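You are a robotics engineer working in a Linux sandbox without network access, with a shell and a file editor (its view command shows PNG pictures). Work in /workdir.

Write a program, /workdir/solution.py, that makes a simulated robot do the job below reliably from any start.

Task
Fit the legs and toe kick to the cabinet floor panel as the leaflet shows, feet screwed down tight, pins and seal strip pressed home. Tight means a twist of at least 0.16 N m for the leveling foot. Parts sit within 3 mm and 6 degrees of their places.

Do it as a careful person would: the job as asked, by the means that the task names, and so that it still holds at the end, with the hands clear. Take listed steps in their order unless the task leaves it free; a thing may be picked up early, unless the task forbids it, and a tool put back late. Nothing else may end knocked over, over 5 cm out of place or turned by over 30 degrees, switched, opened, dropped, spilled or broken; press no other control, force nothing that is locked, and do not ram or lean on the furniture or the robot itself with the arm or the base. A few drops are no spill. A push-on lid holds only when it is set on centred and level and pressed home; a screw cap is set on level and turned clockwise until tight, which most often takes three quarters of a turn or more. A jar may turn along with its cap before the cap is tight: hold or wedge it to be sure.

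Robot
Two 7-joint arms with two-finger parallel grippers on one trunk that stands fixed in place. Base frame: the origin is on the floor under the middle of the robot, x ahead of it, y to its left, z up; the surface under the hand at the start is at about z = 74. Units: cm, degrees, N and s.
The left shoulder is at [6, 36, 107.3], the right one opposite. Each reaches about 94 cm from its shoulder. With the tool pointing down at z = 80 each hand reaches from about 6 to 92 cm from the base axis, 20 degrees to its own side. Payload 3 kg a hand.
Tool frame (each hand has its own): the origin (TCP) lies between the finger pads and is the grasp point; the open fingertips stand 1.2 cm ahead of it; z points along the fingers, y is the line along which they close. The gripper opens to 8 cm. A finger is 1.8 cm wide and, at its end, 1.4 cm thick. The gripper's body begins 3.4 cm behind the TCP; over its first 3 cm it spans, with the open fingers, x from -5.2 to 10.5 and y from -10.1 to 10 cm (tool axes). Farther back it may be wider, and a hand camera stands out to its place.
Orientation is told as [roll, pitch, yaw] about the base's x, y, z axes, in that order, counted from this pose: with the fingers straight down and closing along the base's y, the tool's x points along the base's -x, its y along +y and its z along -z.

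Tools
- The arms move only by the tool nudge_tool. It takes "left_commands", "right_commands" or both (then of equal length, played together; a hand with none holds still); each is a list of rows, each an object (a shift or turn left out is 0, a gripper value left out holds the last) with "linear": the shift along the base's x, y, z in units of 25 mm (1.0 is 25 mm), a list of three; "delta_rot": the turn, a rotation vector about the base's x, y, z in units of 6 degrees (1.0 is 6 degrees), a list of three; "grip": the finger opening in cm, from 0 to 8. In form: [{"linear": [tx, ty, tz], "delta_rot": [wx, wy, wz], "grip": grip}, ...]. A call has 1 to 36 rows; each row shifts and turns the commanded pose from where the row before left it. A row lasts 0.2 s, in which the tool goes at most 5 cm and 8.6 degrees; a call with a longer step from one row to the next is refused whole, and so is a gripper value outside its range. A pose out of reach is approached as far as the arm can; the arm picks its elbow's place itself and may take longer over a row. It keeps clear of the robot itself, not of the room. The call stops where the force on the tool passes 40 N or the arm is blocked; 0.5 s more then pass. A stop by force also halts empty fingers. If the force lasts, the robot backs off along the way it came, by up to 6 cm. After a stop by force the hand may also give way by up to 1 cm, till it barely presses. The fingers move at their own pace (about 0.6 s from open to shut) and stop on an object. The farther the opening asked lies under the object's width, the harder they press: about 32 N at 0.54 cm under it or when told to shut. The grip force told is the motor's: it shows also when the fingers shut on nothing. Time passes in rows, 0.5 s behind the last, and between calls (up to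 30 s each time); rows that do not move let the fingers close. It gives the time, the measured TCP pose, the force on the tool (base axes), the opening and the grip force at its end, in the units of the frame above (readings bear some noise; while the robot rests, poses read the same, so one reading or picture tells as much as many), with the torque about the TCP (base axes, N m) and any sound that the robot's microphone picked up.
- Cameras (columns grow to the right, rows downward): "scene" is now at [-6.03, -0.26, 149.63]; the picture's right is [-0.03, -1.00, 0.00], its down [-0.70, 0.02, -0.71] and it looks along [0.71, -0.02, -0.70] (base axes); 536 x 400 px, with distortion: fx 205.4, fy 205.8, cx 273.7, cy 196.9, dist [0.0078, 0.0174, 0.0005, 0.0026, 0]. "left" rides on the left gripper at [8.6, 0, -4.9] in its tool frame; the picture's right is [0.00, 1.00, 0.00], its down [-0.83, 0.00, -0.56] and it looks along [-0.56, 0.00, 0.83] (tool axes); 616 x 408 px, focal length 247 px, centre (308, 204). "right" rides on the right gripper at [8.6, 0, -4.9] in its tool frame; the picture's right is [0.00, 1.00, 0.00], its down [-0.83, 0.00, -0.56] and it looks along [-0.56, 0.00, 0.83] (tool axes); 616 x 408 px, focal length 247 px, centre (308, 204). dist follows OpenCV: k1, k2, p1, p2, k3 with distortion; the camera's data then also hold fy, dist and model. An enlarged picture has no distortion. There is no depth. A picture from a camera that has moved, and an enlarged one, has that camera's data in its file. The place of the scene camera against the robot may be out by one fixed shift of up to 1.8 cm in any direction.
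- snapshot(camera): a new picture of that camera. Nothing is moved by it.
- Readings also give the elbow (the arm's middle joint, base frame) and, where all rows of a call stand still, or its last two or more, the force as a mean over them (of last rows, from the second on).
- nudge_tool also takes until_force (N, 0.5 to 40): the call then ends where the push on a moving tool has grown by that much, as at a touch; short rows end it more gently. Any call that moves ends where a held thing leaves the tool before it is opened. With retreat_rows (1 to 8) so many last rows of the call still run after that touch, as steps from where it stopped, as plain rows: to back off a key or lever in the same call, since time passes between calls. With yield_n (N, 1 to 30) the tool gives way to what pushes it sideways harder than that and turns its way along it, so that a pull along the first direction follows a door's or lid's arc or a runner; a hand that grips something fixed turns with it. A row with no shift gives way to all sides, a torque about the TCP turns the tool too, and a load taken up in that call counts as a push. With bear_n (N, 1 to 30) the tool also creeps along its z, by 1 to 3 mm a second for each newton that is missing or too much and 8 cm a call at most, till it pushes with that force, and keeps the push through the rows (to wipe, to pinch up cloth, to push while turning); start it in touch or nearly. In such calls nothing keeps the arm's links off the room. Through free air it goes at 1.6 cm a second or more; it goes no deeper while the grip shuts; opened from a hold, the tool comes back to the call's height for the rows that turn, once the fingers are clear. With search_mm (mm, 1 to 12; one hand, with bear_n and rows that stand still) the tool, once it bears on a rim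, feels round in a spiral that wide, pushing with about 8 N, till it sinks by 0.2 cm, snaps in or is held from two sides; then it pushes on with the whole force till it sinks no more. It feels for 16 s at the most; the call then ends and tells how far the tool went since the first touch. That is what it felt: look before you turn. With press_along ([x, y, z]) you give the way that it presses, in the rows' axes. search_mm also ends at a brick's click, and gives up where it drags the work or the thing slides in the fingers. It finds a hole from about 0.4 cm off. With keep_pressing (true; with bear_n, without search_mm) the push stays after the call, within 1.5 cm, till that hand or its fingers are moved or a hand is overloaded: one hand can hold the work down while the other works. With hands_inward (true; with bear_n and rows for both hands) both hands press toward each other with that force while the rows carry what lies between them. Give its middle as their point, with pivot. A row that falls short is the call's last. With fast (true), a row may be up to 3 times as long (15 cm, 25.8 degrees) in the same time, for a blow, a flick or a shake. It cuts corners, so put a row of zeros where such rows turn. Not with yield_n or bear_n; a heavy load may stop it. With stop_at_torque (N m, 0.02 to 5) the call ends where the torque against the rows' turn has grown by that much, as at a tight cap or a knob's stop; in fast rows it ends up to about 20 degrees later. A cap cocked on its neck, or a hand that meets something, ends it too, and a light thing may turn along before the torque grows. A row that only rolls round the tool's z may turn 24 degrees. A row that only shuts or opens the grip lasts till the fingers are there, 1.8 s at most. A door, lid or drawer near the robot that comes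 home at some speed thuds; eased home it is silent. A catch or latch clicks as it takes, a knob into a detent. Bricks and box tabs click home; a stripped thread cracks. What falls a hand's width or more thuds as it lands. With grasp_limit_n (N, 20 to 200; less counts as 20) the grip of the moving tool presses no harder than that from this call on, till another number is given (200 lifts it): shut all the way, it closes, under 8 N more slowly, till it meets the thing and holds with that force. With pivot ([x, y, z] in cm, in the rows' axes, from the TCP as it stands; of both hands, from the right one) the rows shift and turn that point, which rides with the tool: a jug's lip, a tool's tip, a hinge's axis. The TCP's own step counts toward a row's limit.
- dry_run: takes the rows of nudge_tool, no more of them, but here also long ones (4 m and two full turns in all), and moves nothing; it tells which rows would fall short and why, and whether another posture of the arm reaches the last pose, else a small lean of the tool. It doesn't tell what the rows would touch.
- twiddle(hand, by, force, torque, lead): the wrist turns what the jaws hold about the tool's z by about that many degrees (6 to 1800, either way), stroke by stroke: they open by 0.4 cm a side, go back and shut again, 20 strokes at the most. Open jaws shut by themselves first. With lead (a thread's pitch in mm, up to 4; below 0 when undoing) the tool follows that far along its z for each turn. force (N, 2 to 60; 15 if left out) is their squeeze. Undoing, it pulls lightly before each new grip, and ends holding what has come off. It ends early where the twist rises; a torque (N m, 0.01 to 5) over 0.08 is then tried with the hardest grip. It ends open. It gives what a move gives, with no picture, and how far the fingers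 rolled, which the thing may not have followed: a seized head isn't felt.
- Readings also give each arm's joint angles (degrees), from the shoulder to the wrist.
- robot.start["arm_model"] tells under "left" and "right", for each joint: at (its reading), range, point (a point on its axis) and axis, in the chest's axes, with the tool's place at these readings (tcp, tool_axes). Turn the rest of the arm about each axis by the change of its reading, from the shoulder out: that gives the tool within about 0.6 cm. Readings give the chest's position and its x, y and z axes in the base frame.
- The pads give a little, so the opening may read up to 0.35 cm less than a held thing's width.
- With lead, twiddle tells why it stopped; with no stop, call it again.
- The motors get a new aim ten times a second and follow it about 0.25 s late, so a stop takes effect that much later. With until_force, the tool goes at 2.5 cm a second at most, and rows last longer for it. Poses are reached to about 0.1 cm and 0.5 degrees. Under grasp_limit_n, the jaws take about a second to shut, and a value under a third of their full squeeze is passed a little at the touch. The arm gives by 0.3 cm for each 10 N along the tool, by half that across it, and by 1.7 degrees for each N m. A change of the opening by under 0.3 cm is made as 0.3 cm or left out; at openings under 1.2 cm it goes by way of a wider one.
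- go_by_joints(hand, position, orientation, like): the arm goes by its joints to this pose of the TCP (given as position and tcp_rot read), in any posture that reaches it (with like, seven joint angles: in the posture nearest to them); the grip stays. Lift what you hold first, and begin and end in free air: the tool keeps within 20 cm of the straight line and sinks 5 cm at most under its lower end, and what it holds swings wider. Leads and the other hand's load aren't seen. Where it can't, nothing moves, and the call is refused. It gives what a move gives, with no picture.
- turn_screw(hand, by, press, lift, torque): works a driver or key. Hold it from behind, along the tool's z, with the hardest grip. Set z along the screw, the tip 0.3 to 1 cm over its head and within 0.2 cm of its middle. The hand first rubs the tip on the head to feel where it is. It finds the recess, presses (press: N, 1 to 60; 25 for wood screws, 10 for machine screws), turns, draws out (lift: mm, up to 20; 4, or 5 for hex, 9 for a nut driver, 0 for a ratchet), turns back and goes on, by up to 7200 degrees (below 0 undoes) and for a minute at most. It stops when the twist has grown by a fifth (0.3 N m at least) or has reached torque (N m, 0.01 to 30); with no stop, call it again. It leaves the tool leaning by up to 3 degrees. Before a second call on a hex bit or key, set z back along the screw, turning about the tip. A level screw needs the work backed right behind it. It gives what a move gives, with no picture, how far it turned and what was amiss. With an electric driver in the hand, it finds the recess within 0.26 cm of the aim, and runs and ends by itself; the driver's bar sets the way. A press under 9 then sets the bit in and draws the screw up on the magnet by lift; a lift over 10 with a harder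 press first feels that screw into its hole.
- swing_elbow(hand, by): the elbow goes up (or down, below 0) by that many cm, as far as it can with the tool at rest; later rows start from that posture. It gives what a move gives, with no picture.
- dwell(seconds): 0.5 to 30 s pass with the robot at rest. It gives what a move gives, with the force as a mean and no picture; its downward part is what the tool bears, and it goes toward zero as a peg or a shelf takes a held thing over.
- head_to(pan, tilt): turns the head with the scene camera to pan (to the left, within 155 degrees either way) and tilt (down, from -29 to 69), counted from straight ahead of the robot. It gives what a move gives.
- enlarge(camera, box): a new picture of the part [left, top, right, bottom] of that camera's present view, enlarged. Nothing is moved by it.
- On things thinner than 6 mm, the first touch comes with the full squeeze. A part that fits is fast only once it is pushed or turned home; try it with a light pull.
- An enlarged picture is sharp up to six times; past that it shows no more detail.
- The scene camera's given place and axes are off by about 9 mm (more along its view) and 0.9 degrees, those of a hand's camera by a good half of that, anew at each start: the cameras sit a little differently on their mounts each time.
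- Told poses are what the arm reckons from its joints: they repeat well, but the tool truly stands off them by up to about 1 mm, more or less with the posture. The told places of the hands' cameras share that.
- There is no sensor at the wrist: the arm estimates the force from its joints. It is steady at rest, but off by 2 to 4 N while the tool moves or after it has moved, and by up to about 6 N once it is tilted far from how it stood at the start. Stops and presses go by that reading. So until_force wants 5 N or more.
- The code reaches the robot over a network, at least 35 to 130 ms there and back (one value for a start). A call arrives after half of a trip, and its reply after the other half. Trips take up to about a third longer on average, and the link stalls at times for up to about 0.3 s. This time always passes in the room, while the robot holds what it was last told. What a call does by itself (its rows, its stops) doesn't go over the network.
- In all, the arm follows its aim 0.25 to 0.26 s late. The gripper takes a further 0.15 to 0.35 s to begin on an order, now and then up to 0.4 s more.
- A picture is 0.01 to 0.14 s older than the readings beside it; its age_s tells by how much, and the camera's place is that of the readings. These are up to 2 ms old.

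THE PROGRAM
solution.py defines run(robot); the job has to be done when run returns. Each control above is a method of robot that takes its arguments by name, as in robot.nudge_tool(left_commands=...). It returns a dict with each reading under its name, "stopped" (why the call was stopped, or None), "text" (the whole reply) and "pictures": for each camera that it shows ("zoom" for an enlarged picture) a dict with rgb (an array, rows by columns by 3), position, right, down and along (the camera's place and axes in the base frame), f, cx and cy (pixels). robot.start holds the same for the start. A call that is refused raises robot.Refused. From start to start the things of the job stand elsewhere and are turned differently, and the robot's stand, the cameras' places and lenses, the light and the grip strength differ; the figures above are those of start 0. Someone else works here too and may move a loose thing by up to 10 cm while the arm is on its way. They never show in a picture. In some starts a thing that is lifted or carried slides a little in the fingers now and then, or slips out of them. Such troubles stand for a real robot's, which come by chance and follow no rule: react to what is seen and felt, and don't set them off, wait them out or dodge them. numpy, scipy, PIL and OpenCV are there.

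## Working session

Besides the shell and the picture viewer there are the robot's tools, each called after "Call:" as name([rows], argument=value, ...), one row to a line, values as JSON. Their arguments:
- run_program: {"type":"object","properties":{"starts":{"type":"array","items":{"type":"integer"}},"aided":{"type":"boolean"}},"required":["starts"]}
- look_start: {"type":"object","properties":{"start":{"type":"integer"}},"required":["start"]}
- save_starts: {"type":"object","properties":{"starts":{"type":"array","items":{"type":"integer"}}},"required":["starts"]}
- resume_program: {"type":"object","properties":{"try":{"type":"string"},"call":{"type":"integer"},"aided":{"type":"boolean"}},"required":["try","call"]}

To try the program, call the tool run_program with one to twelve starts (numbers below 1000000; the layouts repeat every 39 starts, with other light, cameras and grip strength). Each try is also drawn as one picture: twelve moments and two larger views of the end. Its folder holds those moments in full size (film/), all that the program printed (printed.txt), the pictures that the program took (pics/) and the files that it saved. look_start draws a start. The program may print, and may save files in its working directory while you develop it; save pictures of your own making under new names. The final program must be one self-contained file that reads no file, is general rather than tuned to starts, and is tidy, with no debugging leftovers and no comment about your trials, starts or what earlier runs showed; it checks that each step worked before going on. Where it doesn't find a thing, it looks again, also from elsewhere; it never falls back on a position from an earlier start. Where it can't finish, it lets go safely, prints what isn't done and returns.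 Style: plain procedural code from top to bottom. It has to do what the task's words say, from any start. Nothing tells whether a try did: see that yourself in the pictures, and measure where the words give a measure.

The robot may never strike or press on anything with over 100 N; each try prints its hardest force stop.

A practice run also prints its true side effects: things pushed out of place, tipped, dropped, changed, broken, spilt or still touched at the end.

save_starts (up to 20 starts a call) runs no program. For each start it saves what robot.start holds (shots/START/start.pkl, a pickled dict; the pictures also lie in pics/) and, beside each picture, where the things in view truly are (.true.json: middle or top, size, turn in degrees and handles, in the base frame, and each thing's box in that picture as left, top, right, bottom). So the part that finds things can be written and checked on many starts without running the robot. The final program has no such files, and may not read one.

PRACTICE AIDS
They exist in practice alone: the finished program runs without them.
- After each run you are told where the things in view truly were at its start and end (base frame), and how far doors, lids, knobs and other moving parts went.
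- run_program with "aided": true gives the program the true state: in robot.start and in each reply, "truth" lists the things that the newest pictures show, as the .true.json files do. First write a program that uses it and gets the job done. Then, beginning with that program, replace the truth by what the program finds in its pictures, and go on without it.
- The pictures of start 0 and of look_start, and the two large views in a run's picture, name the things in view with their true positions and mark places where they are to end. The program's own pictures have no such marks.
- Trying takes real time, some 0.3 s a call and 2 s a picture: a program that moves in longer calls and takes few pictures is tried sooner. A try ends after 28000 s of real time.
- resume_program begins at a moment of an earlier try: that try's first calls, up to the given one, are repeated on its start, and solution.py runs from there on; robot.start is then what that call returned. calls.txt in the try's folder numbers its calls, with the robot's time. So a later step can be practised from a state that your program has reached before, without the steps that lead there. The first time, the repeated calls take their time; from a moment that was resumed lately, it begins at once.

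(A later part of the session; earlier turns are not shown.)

Call:
run_program(starts=[2,4], aided=true)

```text
start 2: the program ran to its end; ended at 309 s after 163 calls; force stops 0; side effects: none; picture: runs/011_start2/film.png
truly, at the start (base frame, cm): cabinet floor panel middle [70.1, 1.2, 74.9], turned -85.0 degrees; leg socket middle [61.2, 38.0, 77.1], turned -93.0 degrees; cabinet leg middle [88.1, 43.0, 77.6], turned -91.0 degrees; leg socket middle [60.6, 26.5, 77.1], turned -93.0 degrees; cabinet leg middle [91.1, 34.2, 77.6], turned -69.0 degrees; leg socket middle [69.2, 37.6, 77.1], turned -93.0 degrees; cabinet leg middle [93.8, 25.0, 77.6], turned -90.0 degrees; leg socket middle [68.6, 26.1, 77.1], turned -93.0 degrees; cabinet leg middle [84.4, 21.6, 77.6], turned -69.0 degrees; toe kick clip middle [76.8, -34.3, 75.7], turned -58.0 degrees; toe kick clip middle [86.3, -37.3, 75.7], turned -118.0 degrees; toe kick board middle [71.9, -20.7, 78.7], turned -4.0 degrees; locking pin middle [76.3, 39.4, 76.3], turned -93.0 degrees; leveling foot middle [59.1, -33.7, 76.3], turned -99.0 degrees; locking pin middle [76.0, 33.9, 76.3], turned -93.0 degrees; leveling foot middle [57.7, -41.8, 76.3], turned -99.0 degrees
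truly, at the end (base frame, cm): cabinet floor panel middle [62.5, -0.2, 74.9], turned -90.0 degrees; leg socket middle [52.9, -10.2, 76.3], turned 90.0 degrees; leg socket middle [52.4, 10.1, 76.3], turned -122.0 degrees; leg socket middle [69.9, -10.2, 76.3], turned 89.0 degrees; cabinet leg middle [93.8, 25.0, 77.6], turned -90.0 degrees; leg socket middle [70.0, 9.9, 76.3], turned -91.0 degrees; cabinet leg middle [84.4, 21.6, 77.6], turned -69.0 degrees; toe kick clip middle [76.8, -34.3, 75.7], turned -58.0 degrees; toe kick clip middle [86.3, -37.3, 75.7], turned -118.0 degrees; toe kick board middle [71.9, -20.7, 78.7], turned -4.0 degrees; leveling foot middle [59.1, -33.7, 76.3], turned -99.0 degrees; leveling foot middle [57.7, -41.8, 76.3], turned -99.0 degrees; locking pin middle [53.0, -7.7, 76.0], turned -127.0 degrees; leveling foot middle [67.4, -35.1, 76.3], turned -99.0 degrees; locking pin middle [54.5, 1.2, 76.6], turned 37.0 degrees; leveling foot middle [66.1, -43.2, 76.3], turned -99.0 degrees

start 4: the program ran to its end; ended at 326 s after 165 calls; force stops 0; side effects: none; picture: runs/011_start4/film.png
truly, at the start (base frame, cm): cabinet floor panel middle [72.8, 0.5, 74.9], turned -89.0 degrees; leg socket middle [59.7, 37.5, 77.1], turned -96.0 degrees; cabinet leg middle [89.2, 29.4, 77.6], turned -98.0 degrees; leg socket middle [58.5, 26.0, 77.1], turned -96.0 degrees; cabinet leg middle [82.1, 33.1, 77.6], turned -65.0 degrees; leg socket middle [67.7, 36.6, 77.1], turned -96.0 degrees; cabinet leg middle [93.5, 23.4, 77.6], turned -50.0 degrees; leg socket middle [66.4, 25.1, 77.1], turned -96.0 degrees; cabinet leg middle [82.7, 26.1, 77.6], turned -88.0 degrees; toe kick clip middle [79.5, -34.3, 75.7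], turned -115.0 degrees; toe kick clip middle [77.7, -43.2, 75.7], turned -87.0 degrees; toe kick board middle [68.8, -22.7, 78.7], turned 1.0 degrees; locking pin middle [74.9, 37.9, 76.3], turned -96.0 degrees; leveling foot middle [58.5, -35.7, 76.3], turned -85.0 degrees; locking pin middle [74.3, 32.5, 76.3], turned -96.0 degrees; leveling foot middle [59.2, -43.9, 76.3], turned -85.0 degrees
truly, at the end (base frame, cm): cabinet floor panel middle [62.2, -0.2, 74.9], turned -88.0 degrees; leg socket middle [52.8, -10.5, 76.3], turned 98.0 degrees; cabinet leg middle [89.2, 29.4, 77.6], turned -98.0 degrees; leg socket middle [52.4, 9.6, 76.3], turned -89.0 degrees; cabinet leg middle [82.1, 33.1, 77.6], turned -65.0 degrees; leg socket middle [70.4, -10.1, 76.3], turned 75.0 degrees; cabinet leg middle [93.5, 23.4, 77.6], turned -50.0 degrees; leg socket middle [69.4, 10.1, 76.3], turned -87.0 degrees; cabinet leg middle [82.7, 26.1, 77.6], turned -88.0 degrees; toe kick clip middle [79.5, -34.3, 75.7], turned -115.0 degrees; toe kick clip middle [77.7, -43.2, 75.7], turned -87.0 degrees; toe kick board middle [68.8, -22.7, 78.7], turned 1.0 degrees; leveling foot middle [58.5, -35.7, 76.3], turned -85.0 degrees; leveling foot middle [59.2, -43.9, 76.3], turned -85.0 degrees; locking pin middle [52.9, -8.0, 77.2], turned -113.0 degrees; leveling foot middle [66.9, -35.0, 76.3], turned -85.0 degrees
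```

```bash
cd /workdir && ls && wc -l src/*.py && cat runs/011_start2/log.txt | head -150
```

```text
dev
pics
runs
shots
solution.py
src
start0
  173 src/a_geo.py
  177 src/b_vis.py
   72 src/c_search.py
  273 src/d_arm.py
   23 src/dev_hooks.py
  136 src/e_find.py
   85 src/f_plan.py
  155 src/g_steps.py
   33 src/x_test1.py
   84 src/x_test2.py
 1211 total
[1 2]     . l 6  [ 47.96  38.06 102.99] [-0.1  0.   0. ] F [ 0.  -0.5  0.7] g 7.99 0.1 
[2 4]     . r 8  [60.01 -6.   99.  ] [ 0.   0.1 -0.1] F [0.1 1.1 0. ] g 7.99 0.0 
[3 4]     view 1 right 247.0
[3 4] panel first 0.764
[4 8]     . r 10  [62.26  4.88 93.52] [  0.   -0.2 -44.9] F [-0.3  1.7  2.2] g 7.99 0.1 
[5 8]     view 2 right 247.0
[5 8] panel view 45 0 0.7 [33.  33.8  3.6 90.3 -2.7 55.9 82.4]
[6 11]     . r 11  [54.5  -0.64 90.41] [  0.2 -18.   -0.1] F [-0.9  1.9  0.6] g 7.99 0.1 
[7 11]     view 3 right 247.0
[7 11] panel view 0 -18 0.7 [ 34.1  18.1   2.  125.5 -27.7  24.1  60.2]
[8 15]     . r 15  [64.63 -7.2  93.23] [-0.2 -0.2 70.1] F [-0.7  2.1  0.6] g 7.99 0.0 
[9 15]     view 4 right 247.0
[9 15] panel view -70 0 0.71 [  9.9  27.9  18.2 102.3 -10.8  51.2 -37.2]
[10 18]     . r 10  [66.72  2.09 95.12] [ 0.3 30.2 95. ] F [-3.  -0.1  1.5] g 7.99 0.0 
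[11 18]     view 5 right 247.0
[11 18] panel view -95 30 0.7 [ 32.   52.1  12.5  57.  -33.5  91.7 -48.5]
[12 22]     . r 15  [64.91  0.01 95.11] [ -0.2  28.2 159.9] F [1.1 2.2 0.5] g 7.99 0.0 
[13 22]     view 6 right 247.0
[13 22] panel view -160 28 0.73 [ 16.3  27.9  20.6 103.8 -50.2  43.1 -90.8]
[14 24]     . r 7  [73.78 -3.27 93.89] [  0.1  -0.2 160.2] F [-0.4  2.4  0. ] g 7.99 0.1 
[15 24]     view 7 right 247.0
[15 24] panel view -160 0 0.81 [   7.    49.5   29.1   68.6  -23.4   67.8 -123.9]
[15 24] calibration right [-0.52   0.107 -0.327 -0.071 -0.082 -0.063 70.078  1.185 75.649  5.187] [0.083 0.061 0.023 0.06  0.037 0.035 0.019]
[16 30]     . r 26  [74.04 -8.07 97.79] [  0.  -14.8  -0.1] F [0.3 0.3 0.5] g 7.99 0.2 
[17 30]     view 8 right 247.0
[18 33]     . r 12  [ 57.05 -31.03  96.79] [ 0.  -0.2  0.1] F [-0.3  1.7  0.1] g 7.99 0.0 
[19 33]     view 9 right 247.0
[20 35]     . r 8  [ 73.21 -31.    96.7 ] [ 0.  -0.1  0.1] F [-0.4  2.2  0.4] g 7.99 0.1 
[21 35]     view 10 right 247.0
[22 39]     . r 17  [ 74.85 -36.02  97.95] [-0.1 10.  99.8] F [0.5 1.7 1.9] g 7.99 0.1 
[23 39]     view 11 right 247.0
[23 39] discover foot [ 67.3  -35.12  76.57] yaw -1.1 lean 0.4 0.632 40
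[23 39] discover foot [ 57.66 -41.81  76.61] yaw -1.1 lean 0.7 0.629 38
[23 39] discover foot [ 66.03 -43.21  76.55] yaw -0.4 lean 1.6 0.639 36
[23 39] discover foot [ 58.96 -33.73  76.59] yaw -2.0 lean 0.4 0.625 35
[23 39] discover clip [ 76.09 -34.66  74.02] yaw 32.7 lean 0.4 0.664 17
[23 39] discover clip [ 85.58 -36.9   73.99] yaw -27.3 lean 0.6 0.648 11
[23 39] discover seal [ 72.5  -27.2   74.13] yaw 93.4 lean 1.3 0.677 60
[23 39] discover board [ 71.76 -20.24  74.53] yaw 86.4 lean 0.6 0.632 60
[24 62]     . r 18  [ 47.99 -37.98 102.97] [ 0.1  0.  -0.1] F [-0.4  0.1  0.5] g 7.99 0.0 
[25 66]     . l 14  [59.95  6.05 98.96] [0.  0.1 0. ] F [-0.1  0.5 -0.1] g 7.99 0.0 
[26 66]     view 12 left 247.0
[26 66] panel first 0.814
[27 70]     . l 10  [61.99 -1.92 93.9 ] [ 0.1 -0.2 45. ] F [-0.1  0.5  1.5] g 7.99 0.0 
[28 70]     view 13 left 247.0
[28 70] panel view 45 0 0.7 [25.4 30.4 10.3 96.1 -6.7 54.2 83.2]
[29 73]     . l 11  [54.82  3.04 90.71] [ -0.1 -18.   -0.1] F [-0.9  0.6  0.7] g 7.99 0.0 
[30 73]     view 14 left 247.0
[30 73] panel view 0 -18 0.68 [ 25.   16.3   8.9 128.1 -31.6  23.6  60.8]
[31 76]     . l 14  [64.91  9.84 93.74] [  0.    0.1 -69.7] F [0.  1.4 1.2] g 7.99 0.0 
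[32 76]     view 15 left 247.0
[32 76] panel view -70 0 0.66 [  2.8  26.8  23.5 104.4 -13.4  51.5 -37.3]
[33 79]     . l 10  [67.03  0.14 95.03] [  0.1  30.1 -95. ] F [-0.4  0.8  0.8] g 7.99 0.0 
[34 79]     view 16 left 247.0
[34 79] panel view -95 30 0.68 [ 26.7  48.5  17.4  64.6 -37.1  88.7 -46.9]
[35 83]     . l 16  [65.21  2.33 95.42] [  -0.1   27.9 -160.1] F [-0.2  0.5  0.3] g 7.99 0.0 
[36 83]     view 17 left 247.0
[36 83] panel view -160 28 0.71 [  7.7  27.2  27.9 106.4 -53.6  43.5 -90.6]
[37 85]     . l 7  [74.03  5.64 94.13] [   0.    -0.3 -160. ] F [-0.4  1.   0.7] g 7.99 0.1 
[38 85]     view 18 left 247.0
[38 85] panel view -160 0 0.79 [   0.8   48.8   34.8   72.2  -27.6   67.4 -123.1]
[38 85] calibration left [ 0.178  0.462  0.076  0.049 -0.38   0.018 70.313  1.166 75.776  4.762] [0.022 0.039 0.02  0.067 0.02  0.02  0.022]
[39 91]     . l 26  [74.02  8.05 97.75] [  0.  -14.9  -0.1] F [-0.3  1.1  1.4] g 7.99 0.1 
[40 91]     view 19 left 247.0
[41 94]     . l 12  [57.21 31.05 96.71] [-0.1  0.1 -0.2] F [-1.3  0.6  1.3] g 7.99 0.1 
[42 94]     view 20 left 247.0
[43 96]     . l 8  [73.09 30.91 96.69] [-0.1  0.   0.3] F [-1.5  0.6  0.2] g 7.99 0.1 
[44 96]     view 21 left 247.0
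[45 100]     . l 17  [74.93 36.15 97.9 ] [   0.2   10.  -100.1] F [-0.8 -0.1 -0.4] g 7.99 0.0 
[46 100]     view 22 left 247.0
[46 100] discover socket [69.14 38.71 76.58] yaw -93.3 lean 0.1 0.708 60
[46 100] discover socket [60.53 27.65 76.51] yaw -93.3 lean 0.8 0.684 48
[46 100] discover socket [68.52 27.26 76.54] yaw -93.2 lean 0.2 0.667 33
[46 100] discover socket [61.15 39.13 76.53] yaw -93.2 lean 0.3 0.661 20
[46 100] discover pin [76.18 39.33 76.56] yaw 0.5 lean 0.1 0.63 4
[46 100] discover pin [75.87 33.83 76.55] yaw 1.0 lean 0.1 0.619 3
[46 100] discover pin [75.58 28.36 76.54] yaw 0.6 lean 0.2 0.58 2
[46 100] discover pin [75.28 22.88 76.5 ] yaw 0.4 lean 0.2 0.548 1
[46 100] discover leg [88.01 42.93 73.93] yaw 1.5 lean 0.6 0.565 25
[46 100] discover leg [93.56 24.94 73.88] yaw -3.9 lean 0.1 0.549 19
[46 100] discover leg [90.96 34.1  73.9 ] yaw 15.1 lean 0.3 0.534 13
[46 100] discover leg [84.2  21.51 73.87] yaw 26.5 lean 0.4 0.496 7
[46 100] leaflet [('[91.35 -2.97 74.47] yaw 2.2 lean 90.0', np.float64(0.72)), ('[91.35 -2.97 74.47] yaw 2.2 lean 90.0', np.float64(0.72))]
[46 100] real 135.959
[46 100] CHECKPOINT survey call 46
[46 100] choose socket cost 0.079 [ 60.5  27.6  78.5 -93.3  -0.   -0.8   0. ] [ 59.4  11.5  77.8 -84.8  -0.1  -0.    0. ] open 5.55
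[47 126]     . l 14  [60.51 27.62 83.04] [  0.8   0.3 -93.2] F [-0.6 -0.1  0.7] g 5.59 0.2 
[48 126]     view 23 left 247.0
[48 126] refit socket by [-0.033  0.096  0.148] [0.3 0.6 0.2] score 0.619
[49 128]     . l 3 {'until_force': 12} [60.47 27.72 80.24] [  0.3   0.2 -93.2] F [-0.1  1.   0.9] g 5.59 0.0 
[50 129]     . l 4 {'until_force': 10} [60.48 27.71 78.75] [  0.3   0.2 -93.2] F [-0.8  0.2  0.7] g 5.59 0.0 
[51 131]     . l 1  [60.47 27.71 78.75] [  0.3   0.2 -93.2] F [-0.8  0.2  0.5] g 4.11 39.4 
[52 132]     . l 4  [60.46 27.74 81.18] [  0.3   0.2 -93.2] F [ 0.3  0.6 -0.5] g 4.11 38.8 
[53 134]     . l 8  [59.43 11.41 80.98] [ -0.3  -0.5 -84.8] F [-0.7  1.1  1. ] g 4.11 38.8 
[54 134]     view 24 left 247.0
[54 134] held socket by [-0.    -0.035  0.04 ] [0.1 0.  0. ] score 0.639
[54 134] refit panel by [-0.049 -0.028 -0.04 ] [ 0.  -0.  -0.5] score 0.554
[55 136]     . l 2 {'until_force': 12} [59.49 11.54 79.9 ] [  0.3  -0.1 -85.3] F [0.9 0.5 1.5] g 4.11 39.5 
[56 136]     . l 2 {'until_force': 10} [59.45 11.52 79.23] [  0.3  -0.1 -85.3] F [ 0.4 -0.1  1.3] g 4.11 39.0 
[56 136] at entry [-0.034  0.006 -0.008] [ 0.  -0.1  0.1]
[57 138]     . l 7 {'until_force': 9} [59.45 11.52 77.94] [  0.3  -0.1 -85.3] F [-2.1  2.1  6.3] g 4.11 38.4 
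[57 138] lowered 0.052 [-0.034  0.006  0.052]
[58 140]     . l 1  [59.44 11.52 77.93] [  0.3  -0.1 -85.3] F [-0.1  0.5  1. ] g 5.0 0.1 
[59 142]     . l 5  [59.46 11.56 82.26] [  0.3  -0.1 -85.3] F [-0.8  1.4 -0.3] g 5.0 0.0 
[60 142]     view 25 left 247.0
[60 142] refit panel by [-0.127  0.026  0.071] [ 0.  -0.   0.1] score 0.579
[60 142] refit socket by [ 0.145 -0.041 -0.082] [0.2 0.1 0.1] score 0.636
[60 142] RESULT [ 0.04  0.11 -0.03] yaw 0.2 lean 0.3 {'name': 'leg socket', 'centre': [59.7, 10.3, 76.3], 'size': [7.1, 4.8, 3.3], 'yaw': -85.0, 'tilt': 0, 'foot_top_z': [74.7, 78.0]}
[60 142] choose socket cost 0.414 [61.1 39.1 78.5 56.8 -0.1 -0.2  0. ] [  61.2  -10.8   77.8 -115.2    0.2   -0.1    0. ] open 5.55
[61 147]     . l 21  [61.14 39.05 83.01] [-0.3  0.1 56.7] F [-1.  -0.1  0.1] g 5.59 0.0 
[62 147]     view 26 left 247.0
[62 147] refit socket by [-0.049 -0.026  0.064] [0.3 0.2 0.2] score 0.624
[63 149]     . l 3 {'until_force': 12} [61.09 39.09 80.16] [-0.3  0.1 56.5] F [-0.3  0.2  0.7] g 5.59 0.1 
[64 150]     . l 4 {'until_force': 10} [61.08 39.1  78.66] [ 0.  -0.3 57. ] F [0.2 0.8 1.3] g 5.59 0.0 
[65 152]     . l 1  [61.07 39.11 78.61] [ 0.4 -0.1 57.1] F [0.5 0.3 1.1] g 4.07 38.6 
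[66 153]     . l 4  [61.07 39.11 81.1 ] [ 0.4 -0.1 57. ] F [0.8 0.5 0.4] g 4.07 39.1 
[67 159]     . l 26  [ 61.12 -10.88  81.  ] [   0.4    0.2 -114.9] F [0.8 1.  0. ] g 4.07 38.8 
[68 159]     view 27 left 247.0
[68 159] held socket by [-0.027 -0.022  0.031] [0.  0.2 0.1] score 0.538
[68 159] refit panel by [ 0.055  0.045 -0.024] [0. 0. 0.] score 0.762
[69 160]     . l 2 {'until_force': 12} [ 61.18 -10.7   79.77] [   0.3    0.3 -114.8] F [ 0.4  0.6 -0.1] g 4.07 39.1 
[70 161]     . l 2 {'until_force': 10} [ 61.33 -10.72  79.23] [   0.4    0.3 -114.8] F [ 0.   0.5 -0.6] g 4.07 38.8 
[70 161] at entry [ 0.076 -0.006  0.029] [ 0.2 -0.2  0.2]
[71 163]     . l 7 {'until_force': 9} [ 61.36 -10.71  77.83] [   0.4    0.2 -114.9] F [1.8 0.9 3.9] g 4.07 39.5 
[71 163] lowered -0.021 [ 0.106  0.004 -0.021]
[72 164]     . l 1  [ 61.35 -10.73  77.83] [   0.4    0.3 -114.8] F [ 0.2 -0.1  0.1] g 4.96 0.1 
[73 166]     . l 5  [ 61.24 -10.65  82.18] [   0.4    0.3 -114.8] F [0.4 0.7 0.3] g 4.96 0.1 
[74 166]     view 28 left 247.0
[74 166] refit panel by [-0.002 -0.004  0.003] [ 0. -0. -0.] score 0.939
[74 166] refit socket by [-0.005 -0.041 -0.041] [-0.   0.1  0.3] score 0.574
[74 166] RESULT [-0.04 -0.1  -0.06] yaw 0.4 lean 0.1 {'name': 'leg socket', 'centre': [61.4, -9.6, 76.3], 'size': [7.1, 4.8, 3.3], 'yaw': 95.0, 'tilt': 0, 'foot_top_z': [74.7, 78.0]}
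[74 166] CHECKPOINT pull call 74
[75 169]     . l 10  [59.34 11.58 82.28] [ -0.1   0.  -90.4] F [ 0.4 -0.6  0. ] g 5.77 0.1 
[76 169]     view 29 left 247.0
[76 169] refit panel by [-0.05  -0.035  0.033] [ 0. -0.  0.] score 0.603
[77 171]     . l 5 {'until_force': 12} [59.26 11.52 77.77] [ -0.2   0.1 -90.5] F [-0.3  1.3  1.2] g 5.77 0.0 
[78 176]     . r 20  [ 61.18 -10.78  82.33] [ -0.3  -0.2 -75.1] F [-0.3  1.4 -0.1] g 5.81 0.1 
[79 176]     view 30 right 247.0
[79 176] refit panel by [ 0.004  0.039 -0.013] [-0.   0.   0.5] score 0.947
[80 178]     . r 5 {'until_force': 12} [ 61.33 -10.83  77.84] [ -0.3  -0.2 -75.1] F [-0.4  0.  -0.1] g 5.81 0.1 
[81 180]     . l 1  [59.33 11.54 77.82] [ -0.1   0.1 -90.4] F [0.3 1.6 0.1] g 4.07 39.2 
[82 184]     . l 20  [52.76 11.11 77.84] [ -0.2   0.2 -95.4] F [3.1 1.  0.7] g 4.07 38.9 
[82 184] time: 184.5
left_position: [52.93, 11.1, 77.81]
left_tcp_rot: [-0.2, 0.2, -95.4]
left_contact_force: [3.1, 1.0, 0.7]
left_torque: [0.02, -0.12, -0.11]
left_opening: 4.07
left_finger_force: 38.9
left_joint angles: [7.8, 30.4, 17.7, 128.5, -22.5, 24.2, -51.4]
```

```bash
cd /workdir && cat src/a_geo.py src/b_vis.py
```

```text
"""Fits sockets, pins, legs, clips, feet, toe kick and seal strip to a cabinet floor panel.

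Lengths are in cm, angles in degrees, poses are 4 x 4 matrices in the base frame.
Each part is a small solid model whose outline is fitted to the hand cameras' pictures.
"""
import cv2
import numpy as np
from scipy.ndimage import gaussian_filter1d, map_coordinates, maximum_filter1d
from scipy.optimize import least_squares
from scipy.spatial import ConvexHull
from scipy.spatial.transform import Rotation
from scipy.special import expit
import pickle, time, os  #DEV

HANDS = ('left', 'right')
TABLE = 74.0
UP = np.array([0.0, 0.0, 1.0])
inv = np.linalg.inv
norm = np.linalg.norm


# ---------------------------------------------------------------- poses

def shift(x=0.0, y=0.0, z=0.0):
    pose = np.eye(4)
    pose[:3, 3] = x, y, z
    return pose


def turn(x=0.0, y=0.0, z=0.0):
    """The pose for a rotation vector."""
    pose = np.eye(4)
    pose[:3, :3] = Rotation.from_rotvec([x, y, z], degrees=True).as_matrix()
    return pose


def rotation_of(pose):
    return Rotation.from_matrix(pose[:3, :3]).as_rotvec(degrees=True)


def apply(pose, points):
    return np.asarray(points, float) @ pose[:3, :3].T + pose[:3, 3]


def wrap(angle, period=360.0):
    return (angle + period / 2) % period - period / 2


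def heading(vector):
    return np.degrees(np.arctan2(vector[1], vector[0]))


def lean_of(pose):
    return np.degrees(np.arccos(np.clip(pose[2, 2], -1, 1)))


def unit(vectors):
    return vectors / (norm(vectors, axis=-1, keepdims=True) + 1e-12)


# ---------------------------------------------------------------- models of the parts

def circle(radius, x=0.0, y=0.0, start=0.0, end=360.0, count=32):
    a = np.radians(np.linspace(start, end, count, endpoint=end - start < 360))
    return np.c_[x + radius * np.cos(a), y + radius * np.sin(a)]


def rectangle(x0, x1, y0, y1):
    return np.array([[x0, y0], [x1, y0], [x1, y1], [x0, y1]], float)


def planes_of(points):
    return np.unique(ConvexHull(points).equations.round(6), axis=0)


def along_sides(outline, spacing):
    """Points along a polygon, with the side's direction and the length that each stands for."""
    rows = []
    for a, b in zip(outline, np.roll(outline, -1, 0)):
        count = max(1, round(norm(b - a) / spacing))
        rows += [[*(a + (b - a) * (k + 0.5) / count), *unit(b - a), norm(b - a) / count] for k in range(count)]
    return np.array(rows)


def build(colour, prisms, rims=(), spacing=0.25):
    """A model made of upright prisms (outline, bottom, top) and rims on their faces (outline, height, facing, weight).

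    Each edge row holds a point, its tangent, the normals of the two faces that meet there,
    the length it stands for, and 1 where the edge is sharp (0 on a curved wall).
    """
    edges, pieces = [], []
    for outline, low, high in prisms:
        pieces.append(np.array([[*p, z] for p in outline for z in (low, high)]))
        for x, y, tx, ty, length in along_sides(outline, spacing):
            for z, facing in ((low, -1), (high, 1)):
                edges.append([x, y, z, tx, ty, 0, ty, -tx, 0, 0, 0, facing, length, 1])
        sides = unit(np.roll(outline, -1, 0) - outline)
        count = max(1, round((high - low) / spacing))
        for p, a, b in zip(outline, np.roll(sides, 1, 0), sides):
            for z in low + (high - low) * (np.arange(count) + 0.5) / count:
                edges.append([*p, z, 0, 0, 1, a[1], -a[0], 0, b[1], -b[0], 0, (high - low) / count, a @ b < 0.7])
    for outline, z, facing, weight in rims:
        for x, y, tx, ty, length in along_sides(outline, spacing):
            edges.append([x, y, z, tx, ty, 0, 0, 0, facing, 0, 0, facing, length * weight, 1])
    edges, corners = np.array(edges, float), np.vstack(pieces)
    skin = edges[np.unique((edges[:, :3] / 0.45).round(), axis=0, return_index=True)[1], :3]
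    middle = (corners.min(0) + corners.max(0)) / 2
    return dict(colour=colour, edges=edges, pieces=pieces, solids=[planes_of(p) for p in pieces], skin=skin,
                corners=corners, middle=middle, radius=norm(corners - middle, axis=1).max())


BIG_HOLES = [(x, y) for x in (-9.7, 7.3) for y in (11.2, -11.2)]
TAB = 3.6
SMALL_HOLES = [(x, y - TAB * np.sign(y)) for x, y in BIG_HOLES]
FLANGE = np.vstack([circle(1.3, -1.08, 1.08, 90, 180, 6), circle(1.3, -1.08, -1.08, 180, 270, 6),
                    [[1.7, -2.38], [2.2, -2.25]], circle(1.0, 3.68, -0.5, -63, 0, 5),
                    circle(1.0, 3.68, 0.5, 0, 63, 5), [[2.2, 2.25], [1.7, 2.38]]])

MODELS = {
    'panel': build('white', [(rectangle(-14, 14, -15.25, 15.25), -1.8, 0)],
                   [(circle(0.75, *p), 0, 1, 4) for p in BIG_HOLES]
                   + [(circle(0.41, *p, count=16), 0, 1, 4) for p in SMALL_HOLES]
                   + [(np.array([[12.8, -15.0], [12.8, 15.0]]), 0, 1, 0.5)], 0.8),
    'socket': build('black', [(circle(0.73, count=20), -1.1, 0), (FLANGE, 0, 0.5), (circle(2.075), 0.5, 2.2)],
                    [(rectangle(-1.225, 1.225, -1.225, 1.225), 2.2, 1, 1.5), (circle(0.42, TAB, count=16), 0.5, 1, 2),
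                     (circle(0.42, TAB, count=16), 0, -1, 2)]),
    'pin': build('red', [(circle(0.39, count=20), -1.8, 0), (circle(0.75), 0, 1.2)], spacing=0.15),
    'leg': build('black', [(rectangle(-1.16, 1.16, -1.16, 1.16), 0.05, 1.8), (circle(1.6), 1.8, 7.17)],
                 [(circle(1.05), 7.2, 1, 1.5)], 0.2),
    'clip': build('yellow', [(circle(2.15), 0, 1.2), (rectangle(1.9, 3.0, -1, 1), 0, 1.2),
                             (rectangle(3.0, 3.3, -1, 1), 0, 3.4)],
                  [(circle(1.65), 1.2, 1, 1), (circle(1.65), 0, -1, 1)]),
    'foot': build('grey', [(circle(1.0, count=24), -2.0, 0), (circle(2.375), 0, 1.4)]),
    'board': build('wood', [(rectangle(-0.8, 0.8, -15.25, 15.25), 0, 8.3)]
                   + [(rectangle(-1.6, -0.8, y - 1.5, y + 1.5), 3.55, 4.95) for y in (11.2, -11.2)], spacing=0.5),
    'seal': build('black', [(rectangle(-1.05, 1.05, -15.25, 15.25), 0, 1.2)], spacing=0.5),
    'socket tray': build('wood', [(rectangle(-10.5, 10.5, -10.75, 10.75), 0, 2.6)], spacing=0.8),
    'foot tray': build('wood', [(rectangle(-7.25, 7.25, -6.7, 6.7), 0, 2.6)], spacing=0.8),
    'rest': build('wood', [(rectangle(-3.1, 3.1, -11, 11), 0, 0.6)]
                  + [(rectangle(x, x + 0.9, y - 1.2, y + 1.2), 0.6, 1.9) for x in (-1.8, 0.9) for y in (-6.5, 6.5)]),
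    'leaflet': build('white', [(np.array([[0, 0], [19.2, 0], [14.85, 25.7]]), -21, 21)], spacing=0.8),
}

# The turn about its own axis after which a part looks the same (0: it is round).
SYMMETRY = dict(panel=360, socket=360, pin=0, leg=90, clip=360, foot=0, board=360, seal=180)

# The directions, in a part's own frame, that can point down when it lies at rest; upright comes first.
DOWNS = {
    'panel': [(0, 0, -1)],
    'socket': [(0, 0, -1), (0.27, 0, -0.96), (0, 0.55, -0.84), (0, -0.55, -0.84), (-0.55, 0, -0.84),
               (0, 0.98, 0.19), (0, -0.98, 0.19), (-0.98, 0, 0.19), (0, 0, 1)],
    'pin': [(0, 0, -1), (1, 0, 0), (0, 0, 1)],
    'leg': [(0, 0, -1), (1, 0, 0), (0, 0, 1)],
    'clip': [(0, 0, -1), (1, 0, 0), (0.35, 0.94, 0), (0.35, -0.94, 0), (-0.39, 0, 0.92)],
    'foot': [(0, 0, -1), (0.82, 0, -0.57), (1, 0, 0), (0, 0, 1)],
    'board': [(0, 0, -1), (1, 0, 0), (-0.98, 0, -0.2)],
    'seal': [(0, 0, -1), (1, 0, 0), (0, 0, 1)],
}


def resting(kind, down):
    """The pose of a part that rests on the plane z = 0 with its middle over the origin."""
    down = unit(np.array(down, float))
    axis = np.cross(down, -UP)
    pose = turn(*(unit(axis) if norm(axis) > 1e-6 else np.eye(3)[0]) * np.degrees(np.arccos(-down[2])))
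    x, y, _ = apply(pose, MODELS[kind]['middle'])
    return shift(-x, -y, -apply(pose, MODELS[kind]['corners'])[:, 2].min()) @ pose


def yaws_of(kind, pose, step):
    """The turns about the vertical that give a part in this pose a different look."""
    period = SYMMETRY[kind] if abs(pose[2, 2]) > 0.99 else 360
    return np.arange(0, max(period, 1), step)


# ---------------------------------------------------------------- pictures

def make_view(picture, camera, cast, fingers):
    """A picture with its camera's pose, its colours relative to white, and the fingers that hide things in it."""
    rgb = (picture['rgb'] / cast).astype(np.float32)
    soft = cv2.GaussianBlur(rgb, (0, 0), 0.7)
    white = np.clip(np.percentile(soft.mean(2), 95), 0.9, 1.5)
    total = soft.sum(2) + 0.12 * white
    return dict(rgb=rgb / white, light=soft.mean(2) / white, red=(soft[..., 0] - soft[..., 1]) / total,
                yellow=(soft[..., 1] - soft[..., 2]) / total, camera=camera, f=picture['f'],
                centre=np.array([picture['cx'], picture['cy']]) - 0.5, fingers=fingers,
                blockers=[planes_of(corners) for corners in fingers], cache={})


def project(view, points):
    d = (points - view['camera'][:3, 3]) @ view['camera'][:3, :3]
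    return view['centre'] + view['f'] * d[..., :2] / np.maximum(d[..., 2:], 0.5)


def onto_plane(view, pixels, z):
    rays = np.c_[(pixels - view['centre']) / view['f'], np.ones(len(pixels))] @ view['camera'][:3, :3].T
    return view['camera'][:3, 3] + rays * (z - view['camera'][2, 3]) / np.minimum(rays[:, 2:], -1e-3)


def in_picture(view, pixels, border=3):
    height, width = view['light'].shape
    return ((pixels > border) & (pixels < [width - 1 - border, height - 1 - border])).all(-1)


def sample(image, pixels):
    return map_coordinates(image, [pixels[..., 1], pixels[..., 0]], order=1, mode='nearest')


def colour_map(view, colour):
    """How well each pixel agrees with a colour, from 0 to 1."""
    if colour not in view['cache']:
        light, red, yellow = view['light'], view['red'], view['yellow']
        plain = expit((0.045 - abs(red)) / 0.008) * expit((0.055 - abs(yellow)) / 0.01)
        view['cache'][colour] = {
            'black': lambda: plain * expit((0.5 - light) / 0.04),
            'grey': lambda: plain * expit((light - 0.2) / 0.03) * expit((0.9 - light) / 0.04),
            'white': lambda: plain * expit((light - 0.45) / 0.05),
            'red': lambda: expit((red - 0.17) / 0.025),
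            'yellow': lambda: expit((yellow - 0.19) / 0.02) * expit((0.22 - red) / 0.02),
            'wood': lambda: expit((red - 0.025) / 0.008) * expit((yellow - 0.03) / 0.01),
        }[colour]()
    return view['cache'][colour]


def hidden(points, eye, solids):
    """Which points lie in or behind one of the convex solids, seen from the eye."""
    result = np.zeros(len(points), bool)
    for planes in solids:
        height = points @ planes[:, :3].T + planes[:, 3] + 0.02
        rate = (eye - points) @ planes[:, :3].T
        crossing = -height / np.where(abs(rate) < 1e-9, 1e-9, rate)
        enter = np.where(rate < 0, crossing, 0).max(1)
        leave = np.where(rate >= 0, crossing, 1).min(1)
        result |= np.maximum(enter, 0) < np.minimum(leave, 1)
    return result


def placed_solids(solids, pose):
    return [planes @ inv(pose) for planes in solids]


def in_the_way(model, pose, eye, blockers):
    """The solids of those blockers (middle, radius, solids) that lie near the line of sight to a model."""
    sight = apply(pose, model['middle']) - eye
    return [planes for middle, radius, solids in blockers for planes in solids
            if norm(eye + sight * np.clip((middle - eye) @ sight / (sight @ sight), 0, 1) - middle)
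            < radius + model['radius']]


def contour(model, pose, view, blockers=()):
    """The model's edges that show in a view: points, pixels, normals, weights, and which are its outline."""
    edges = model['edges']
    eye = apply(inv(pose), view['camera'][:3, 3])
    sight = unit(eye - edges[:, :3])
    first, second = (sight * edges[:, 6:9]).sum(1), (sight * edges[:, 9:12]).sum(1)
    rim = (first > 0) != (second > 0)
    keep = np.flatnonzero(rim | ((np.minimum(first, second) > 0.2) & (edges[:, 13] > 0)))
    keep = keep[~hidden(edges[keep, :3], eye, model['solids'])]
    edges, rim = edges[keep], rim[keep]
    points = apply(pose, edges[:, :3])
    pixels = project(view, points)
    tangent = (project(view, apply(pose, edges[:, :3] + 0.01 * edges[:, 3:6])) - pixels) / 0.01
    outward = project(view, apply(pose, edges[:, :3] + 0.01 * (edges[:, 6:9] + edges[:, 9:12]))) - pixels
    normal = unit(tangent[:, ::-1] * [1, -1])
    normal *= np.where((normal * outward).sum(1) < 0, -1, 1)[:, None]
    weight = np.minimum(norm(tangent, axis=1) * edges[:, 12] / 4, 1.0)
    keep = in_picture(view, pixels) & ((points - view['camera'][:3, 3]) @ view['camera'][:3, 2] > 2)
    keep[keep] = ~hidden(points[keep], view['camera'][:3, 3],
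                         view['blockers'] + in_the_way(model, pose, view['camera'][:3, 3], blockers))
    return points[keep], pixels[keep], normal[keep], weight[keep], rim[keep]


STEP, EDGE_NOISE = 0.5, 0.4


def edge_profiles(view, colour, pixels, normal, rim, span):
    """Edge strength (0 to 1) at peaks along each normal, and each peak's exact offset in pixels."""
    offsets = STEP * np.arange(-span - 6, span + 7)
    lines = pixels[:, None] + offsets[:, None] * normal[:, None]
    across = normal[:, None, ::-1] * [1, -1]
    values = np.stack([sum(sample(view['rgb'][..., c], lines + k * across) for k in (-1.2, 0, 1.2)) / 3
                       for c in range(3)], -1)
    slope = norm(gaussian_filter1d(values, 1.5, axis=1, order=1), axis=2) / STEP / np.sqrt(3)
    level = 0.006 + 0.022 * gaussian_filter1d(values.mean(2), 3, axis=1)
    a, b, c = slope[:, 5:-7], slope[:, 6:-6], slope[:, 7:-5]
    strength = ((b >= a) & (b > c)) * b ** 2 / (b ** 2 + level[:, 6:-6] ** 2)
    inside = sample(colour_map(view, colour), lines[:, 2:-10])
    strength *= np.where(rim[:, None], 0.25 + 0.75 * inside, 1.0)
    return strength, offsets[6:-6] + STEP * np.clip(0.5 * (a - c) / np.minimum(a - 2 * b + c, -1e-9), -0.5, 0.5)


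def moved(model, pose, twist):
    """The pose after a shift and a turn about the model's middle."""
    middle = apply(pose, model['middle'])
    return shift(*(middle + twist[:3])) @ turn(*twist[3:]) @ shift(*-middle) @ pose


def measure_edges(model, pose, views, reach, blockers):
    """Edge profiles of all views, with how each edge moves in the picture for a twist of the pose."""
    parts = []
    for view in views:
        points, pixels, normal, weight, rim = contour(model, pose, view, blockers)
        arm = points - apply(pose, model['middle'])
        pull = np.stack([((project(view, points + 0.01 * axis) - pixels) * normal).sum(1) / 0.01
                         for axis in np.eye(3)], 1)
        parts.append((view, pixels, normal, rim, weight, np.c_[pull, np.radians(np.cross(arm, pull))]))
    weight, motion = np.concatenate([p[4] for p in parts]), np.vstack([p[5] for p in parts])
    span = int(np.clip(norm(motion * reach, axis=1).max(initial=0) + 3, 3, 40) / STEP)
    found = [edge_profiles(view, model['colour'], *rest[:3], span) for view, *rest in parts]
    rim = np.concatenate([p[3] for p in parts])
    return (np.vstack([f[0] for f in found]), np.vstack([f[1] for f in found]), motion,
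            weight * np.where(rim, 1.0, 0.6), span)


SCATTER = np.random.default_rng(0).normal(size=(1200, 6))


def fit(kind, pose, views, doubt, blockers=(), axes=np.eye(3)):
    """Fits a model to the edges in the views; gives the pose and the share of its edges that were found.

    doubt tells how far off the pose may be: three shifts and three turns, along the given axes.
    """
    model = MODELS[kind]
    frame = np.kron(np.eye(2), axes) * np.maximum(doubt, 1e-4)
    reach = norm(frame, axis=1)
    strength, _, motion, weight, span = measure_edges(model, pose, views, 2.5 * reach, blockers)
    if weight.sum() < 4:
        return pose, 0.0
    motion = motion @ frame / STEP
    rows = np.arange(len(weight))[:, None]
    best = np.zeros(6)
    for scale in (1.0, 0.5, 0.25, 0.1):
        blur = max(1.2, 0.3 * scale * np.median(norm(motion, axis=1)))
        soft = gaussian_filter1d(maximum_filter1d(strength, 2 * int(blur) + 1, axis=1), blur / 2, axis=1)
        trials = np.vstack([best, best + scale * SCATTER])
        cells = np.clip(np.rint(motion @ trials.T).astype(int) + span, 0, 2 * span)
        best = trials[(weight @ soft[rows, cells] / weight.sum() - 0.004 * (trials ** 2).sum(1)).argmax()]
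    for width in (1.5, 1.0, 0.7):
        strength, offset, motion, weight, _ = measure_edges(
            model, moved(model, pose, frame @ best), views, np.zeros(6), blockers)
        if weight.sum() < 4:
            return pose, 0.0
        motion, change = motion @ frame, np.zeros(6)
        for _ in range(4):
            agree = strength * np.exp(-0.5 * ((offset - (motion @ change)[:, None]) / width) ** 2)
            rows = np.arange(len(weight)), agree.argmax(1)
            trust = weight * agree[rows] / EDGE_NOISE ** 2
            change = np.linalg.solve(motion.T * trust @ motion + np.eye(6), motion.T * trust @ offset[rows] - best)
        best = best + change
    return moved(model, pose, frame @ best), weight @ agree[rows] / weight.sum()
```

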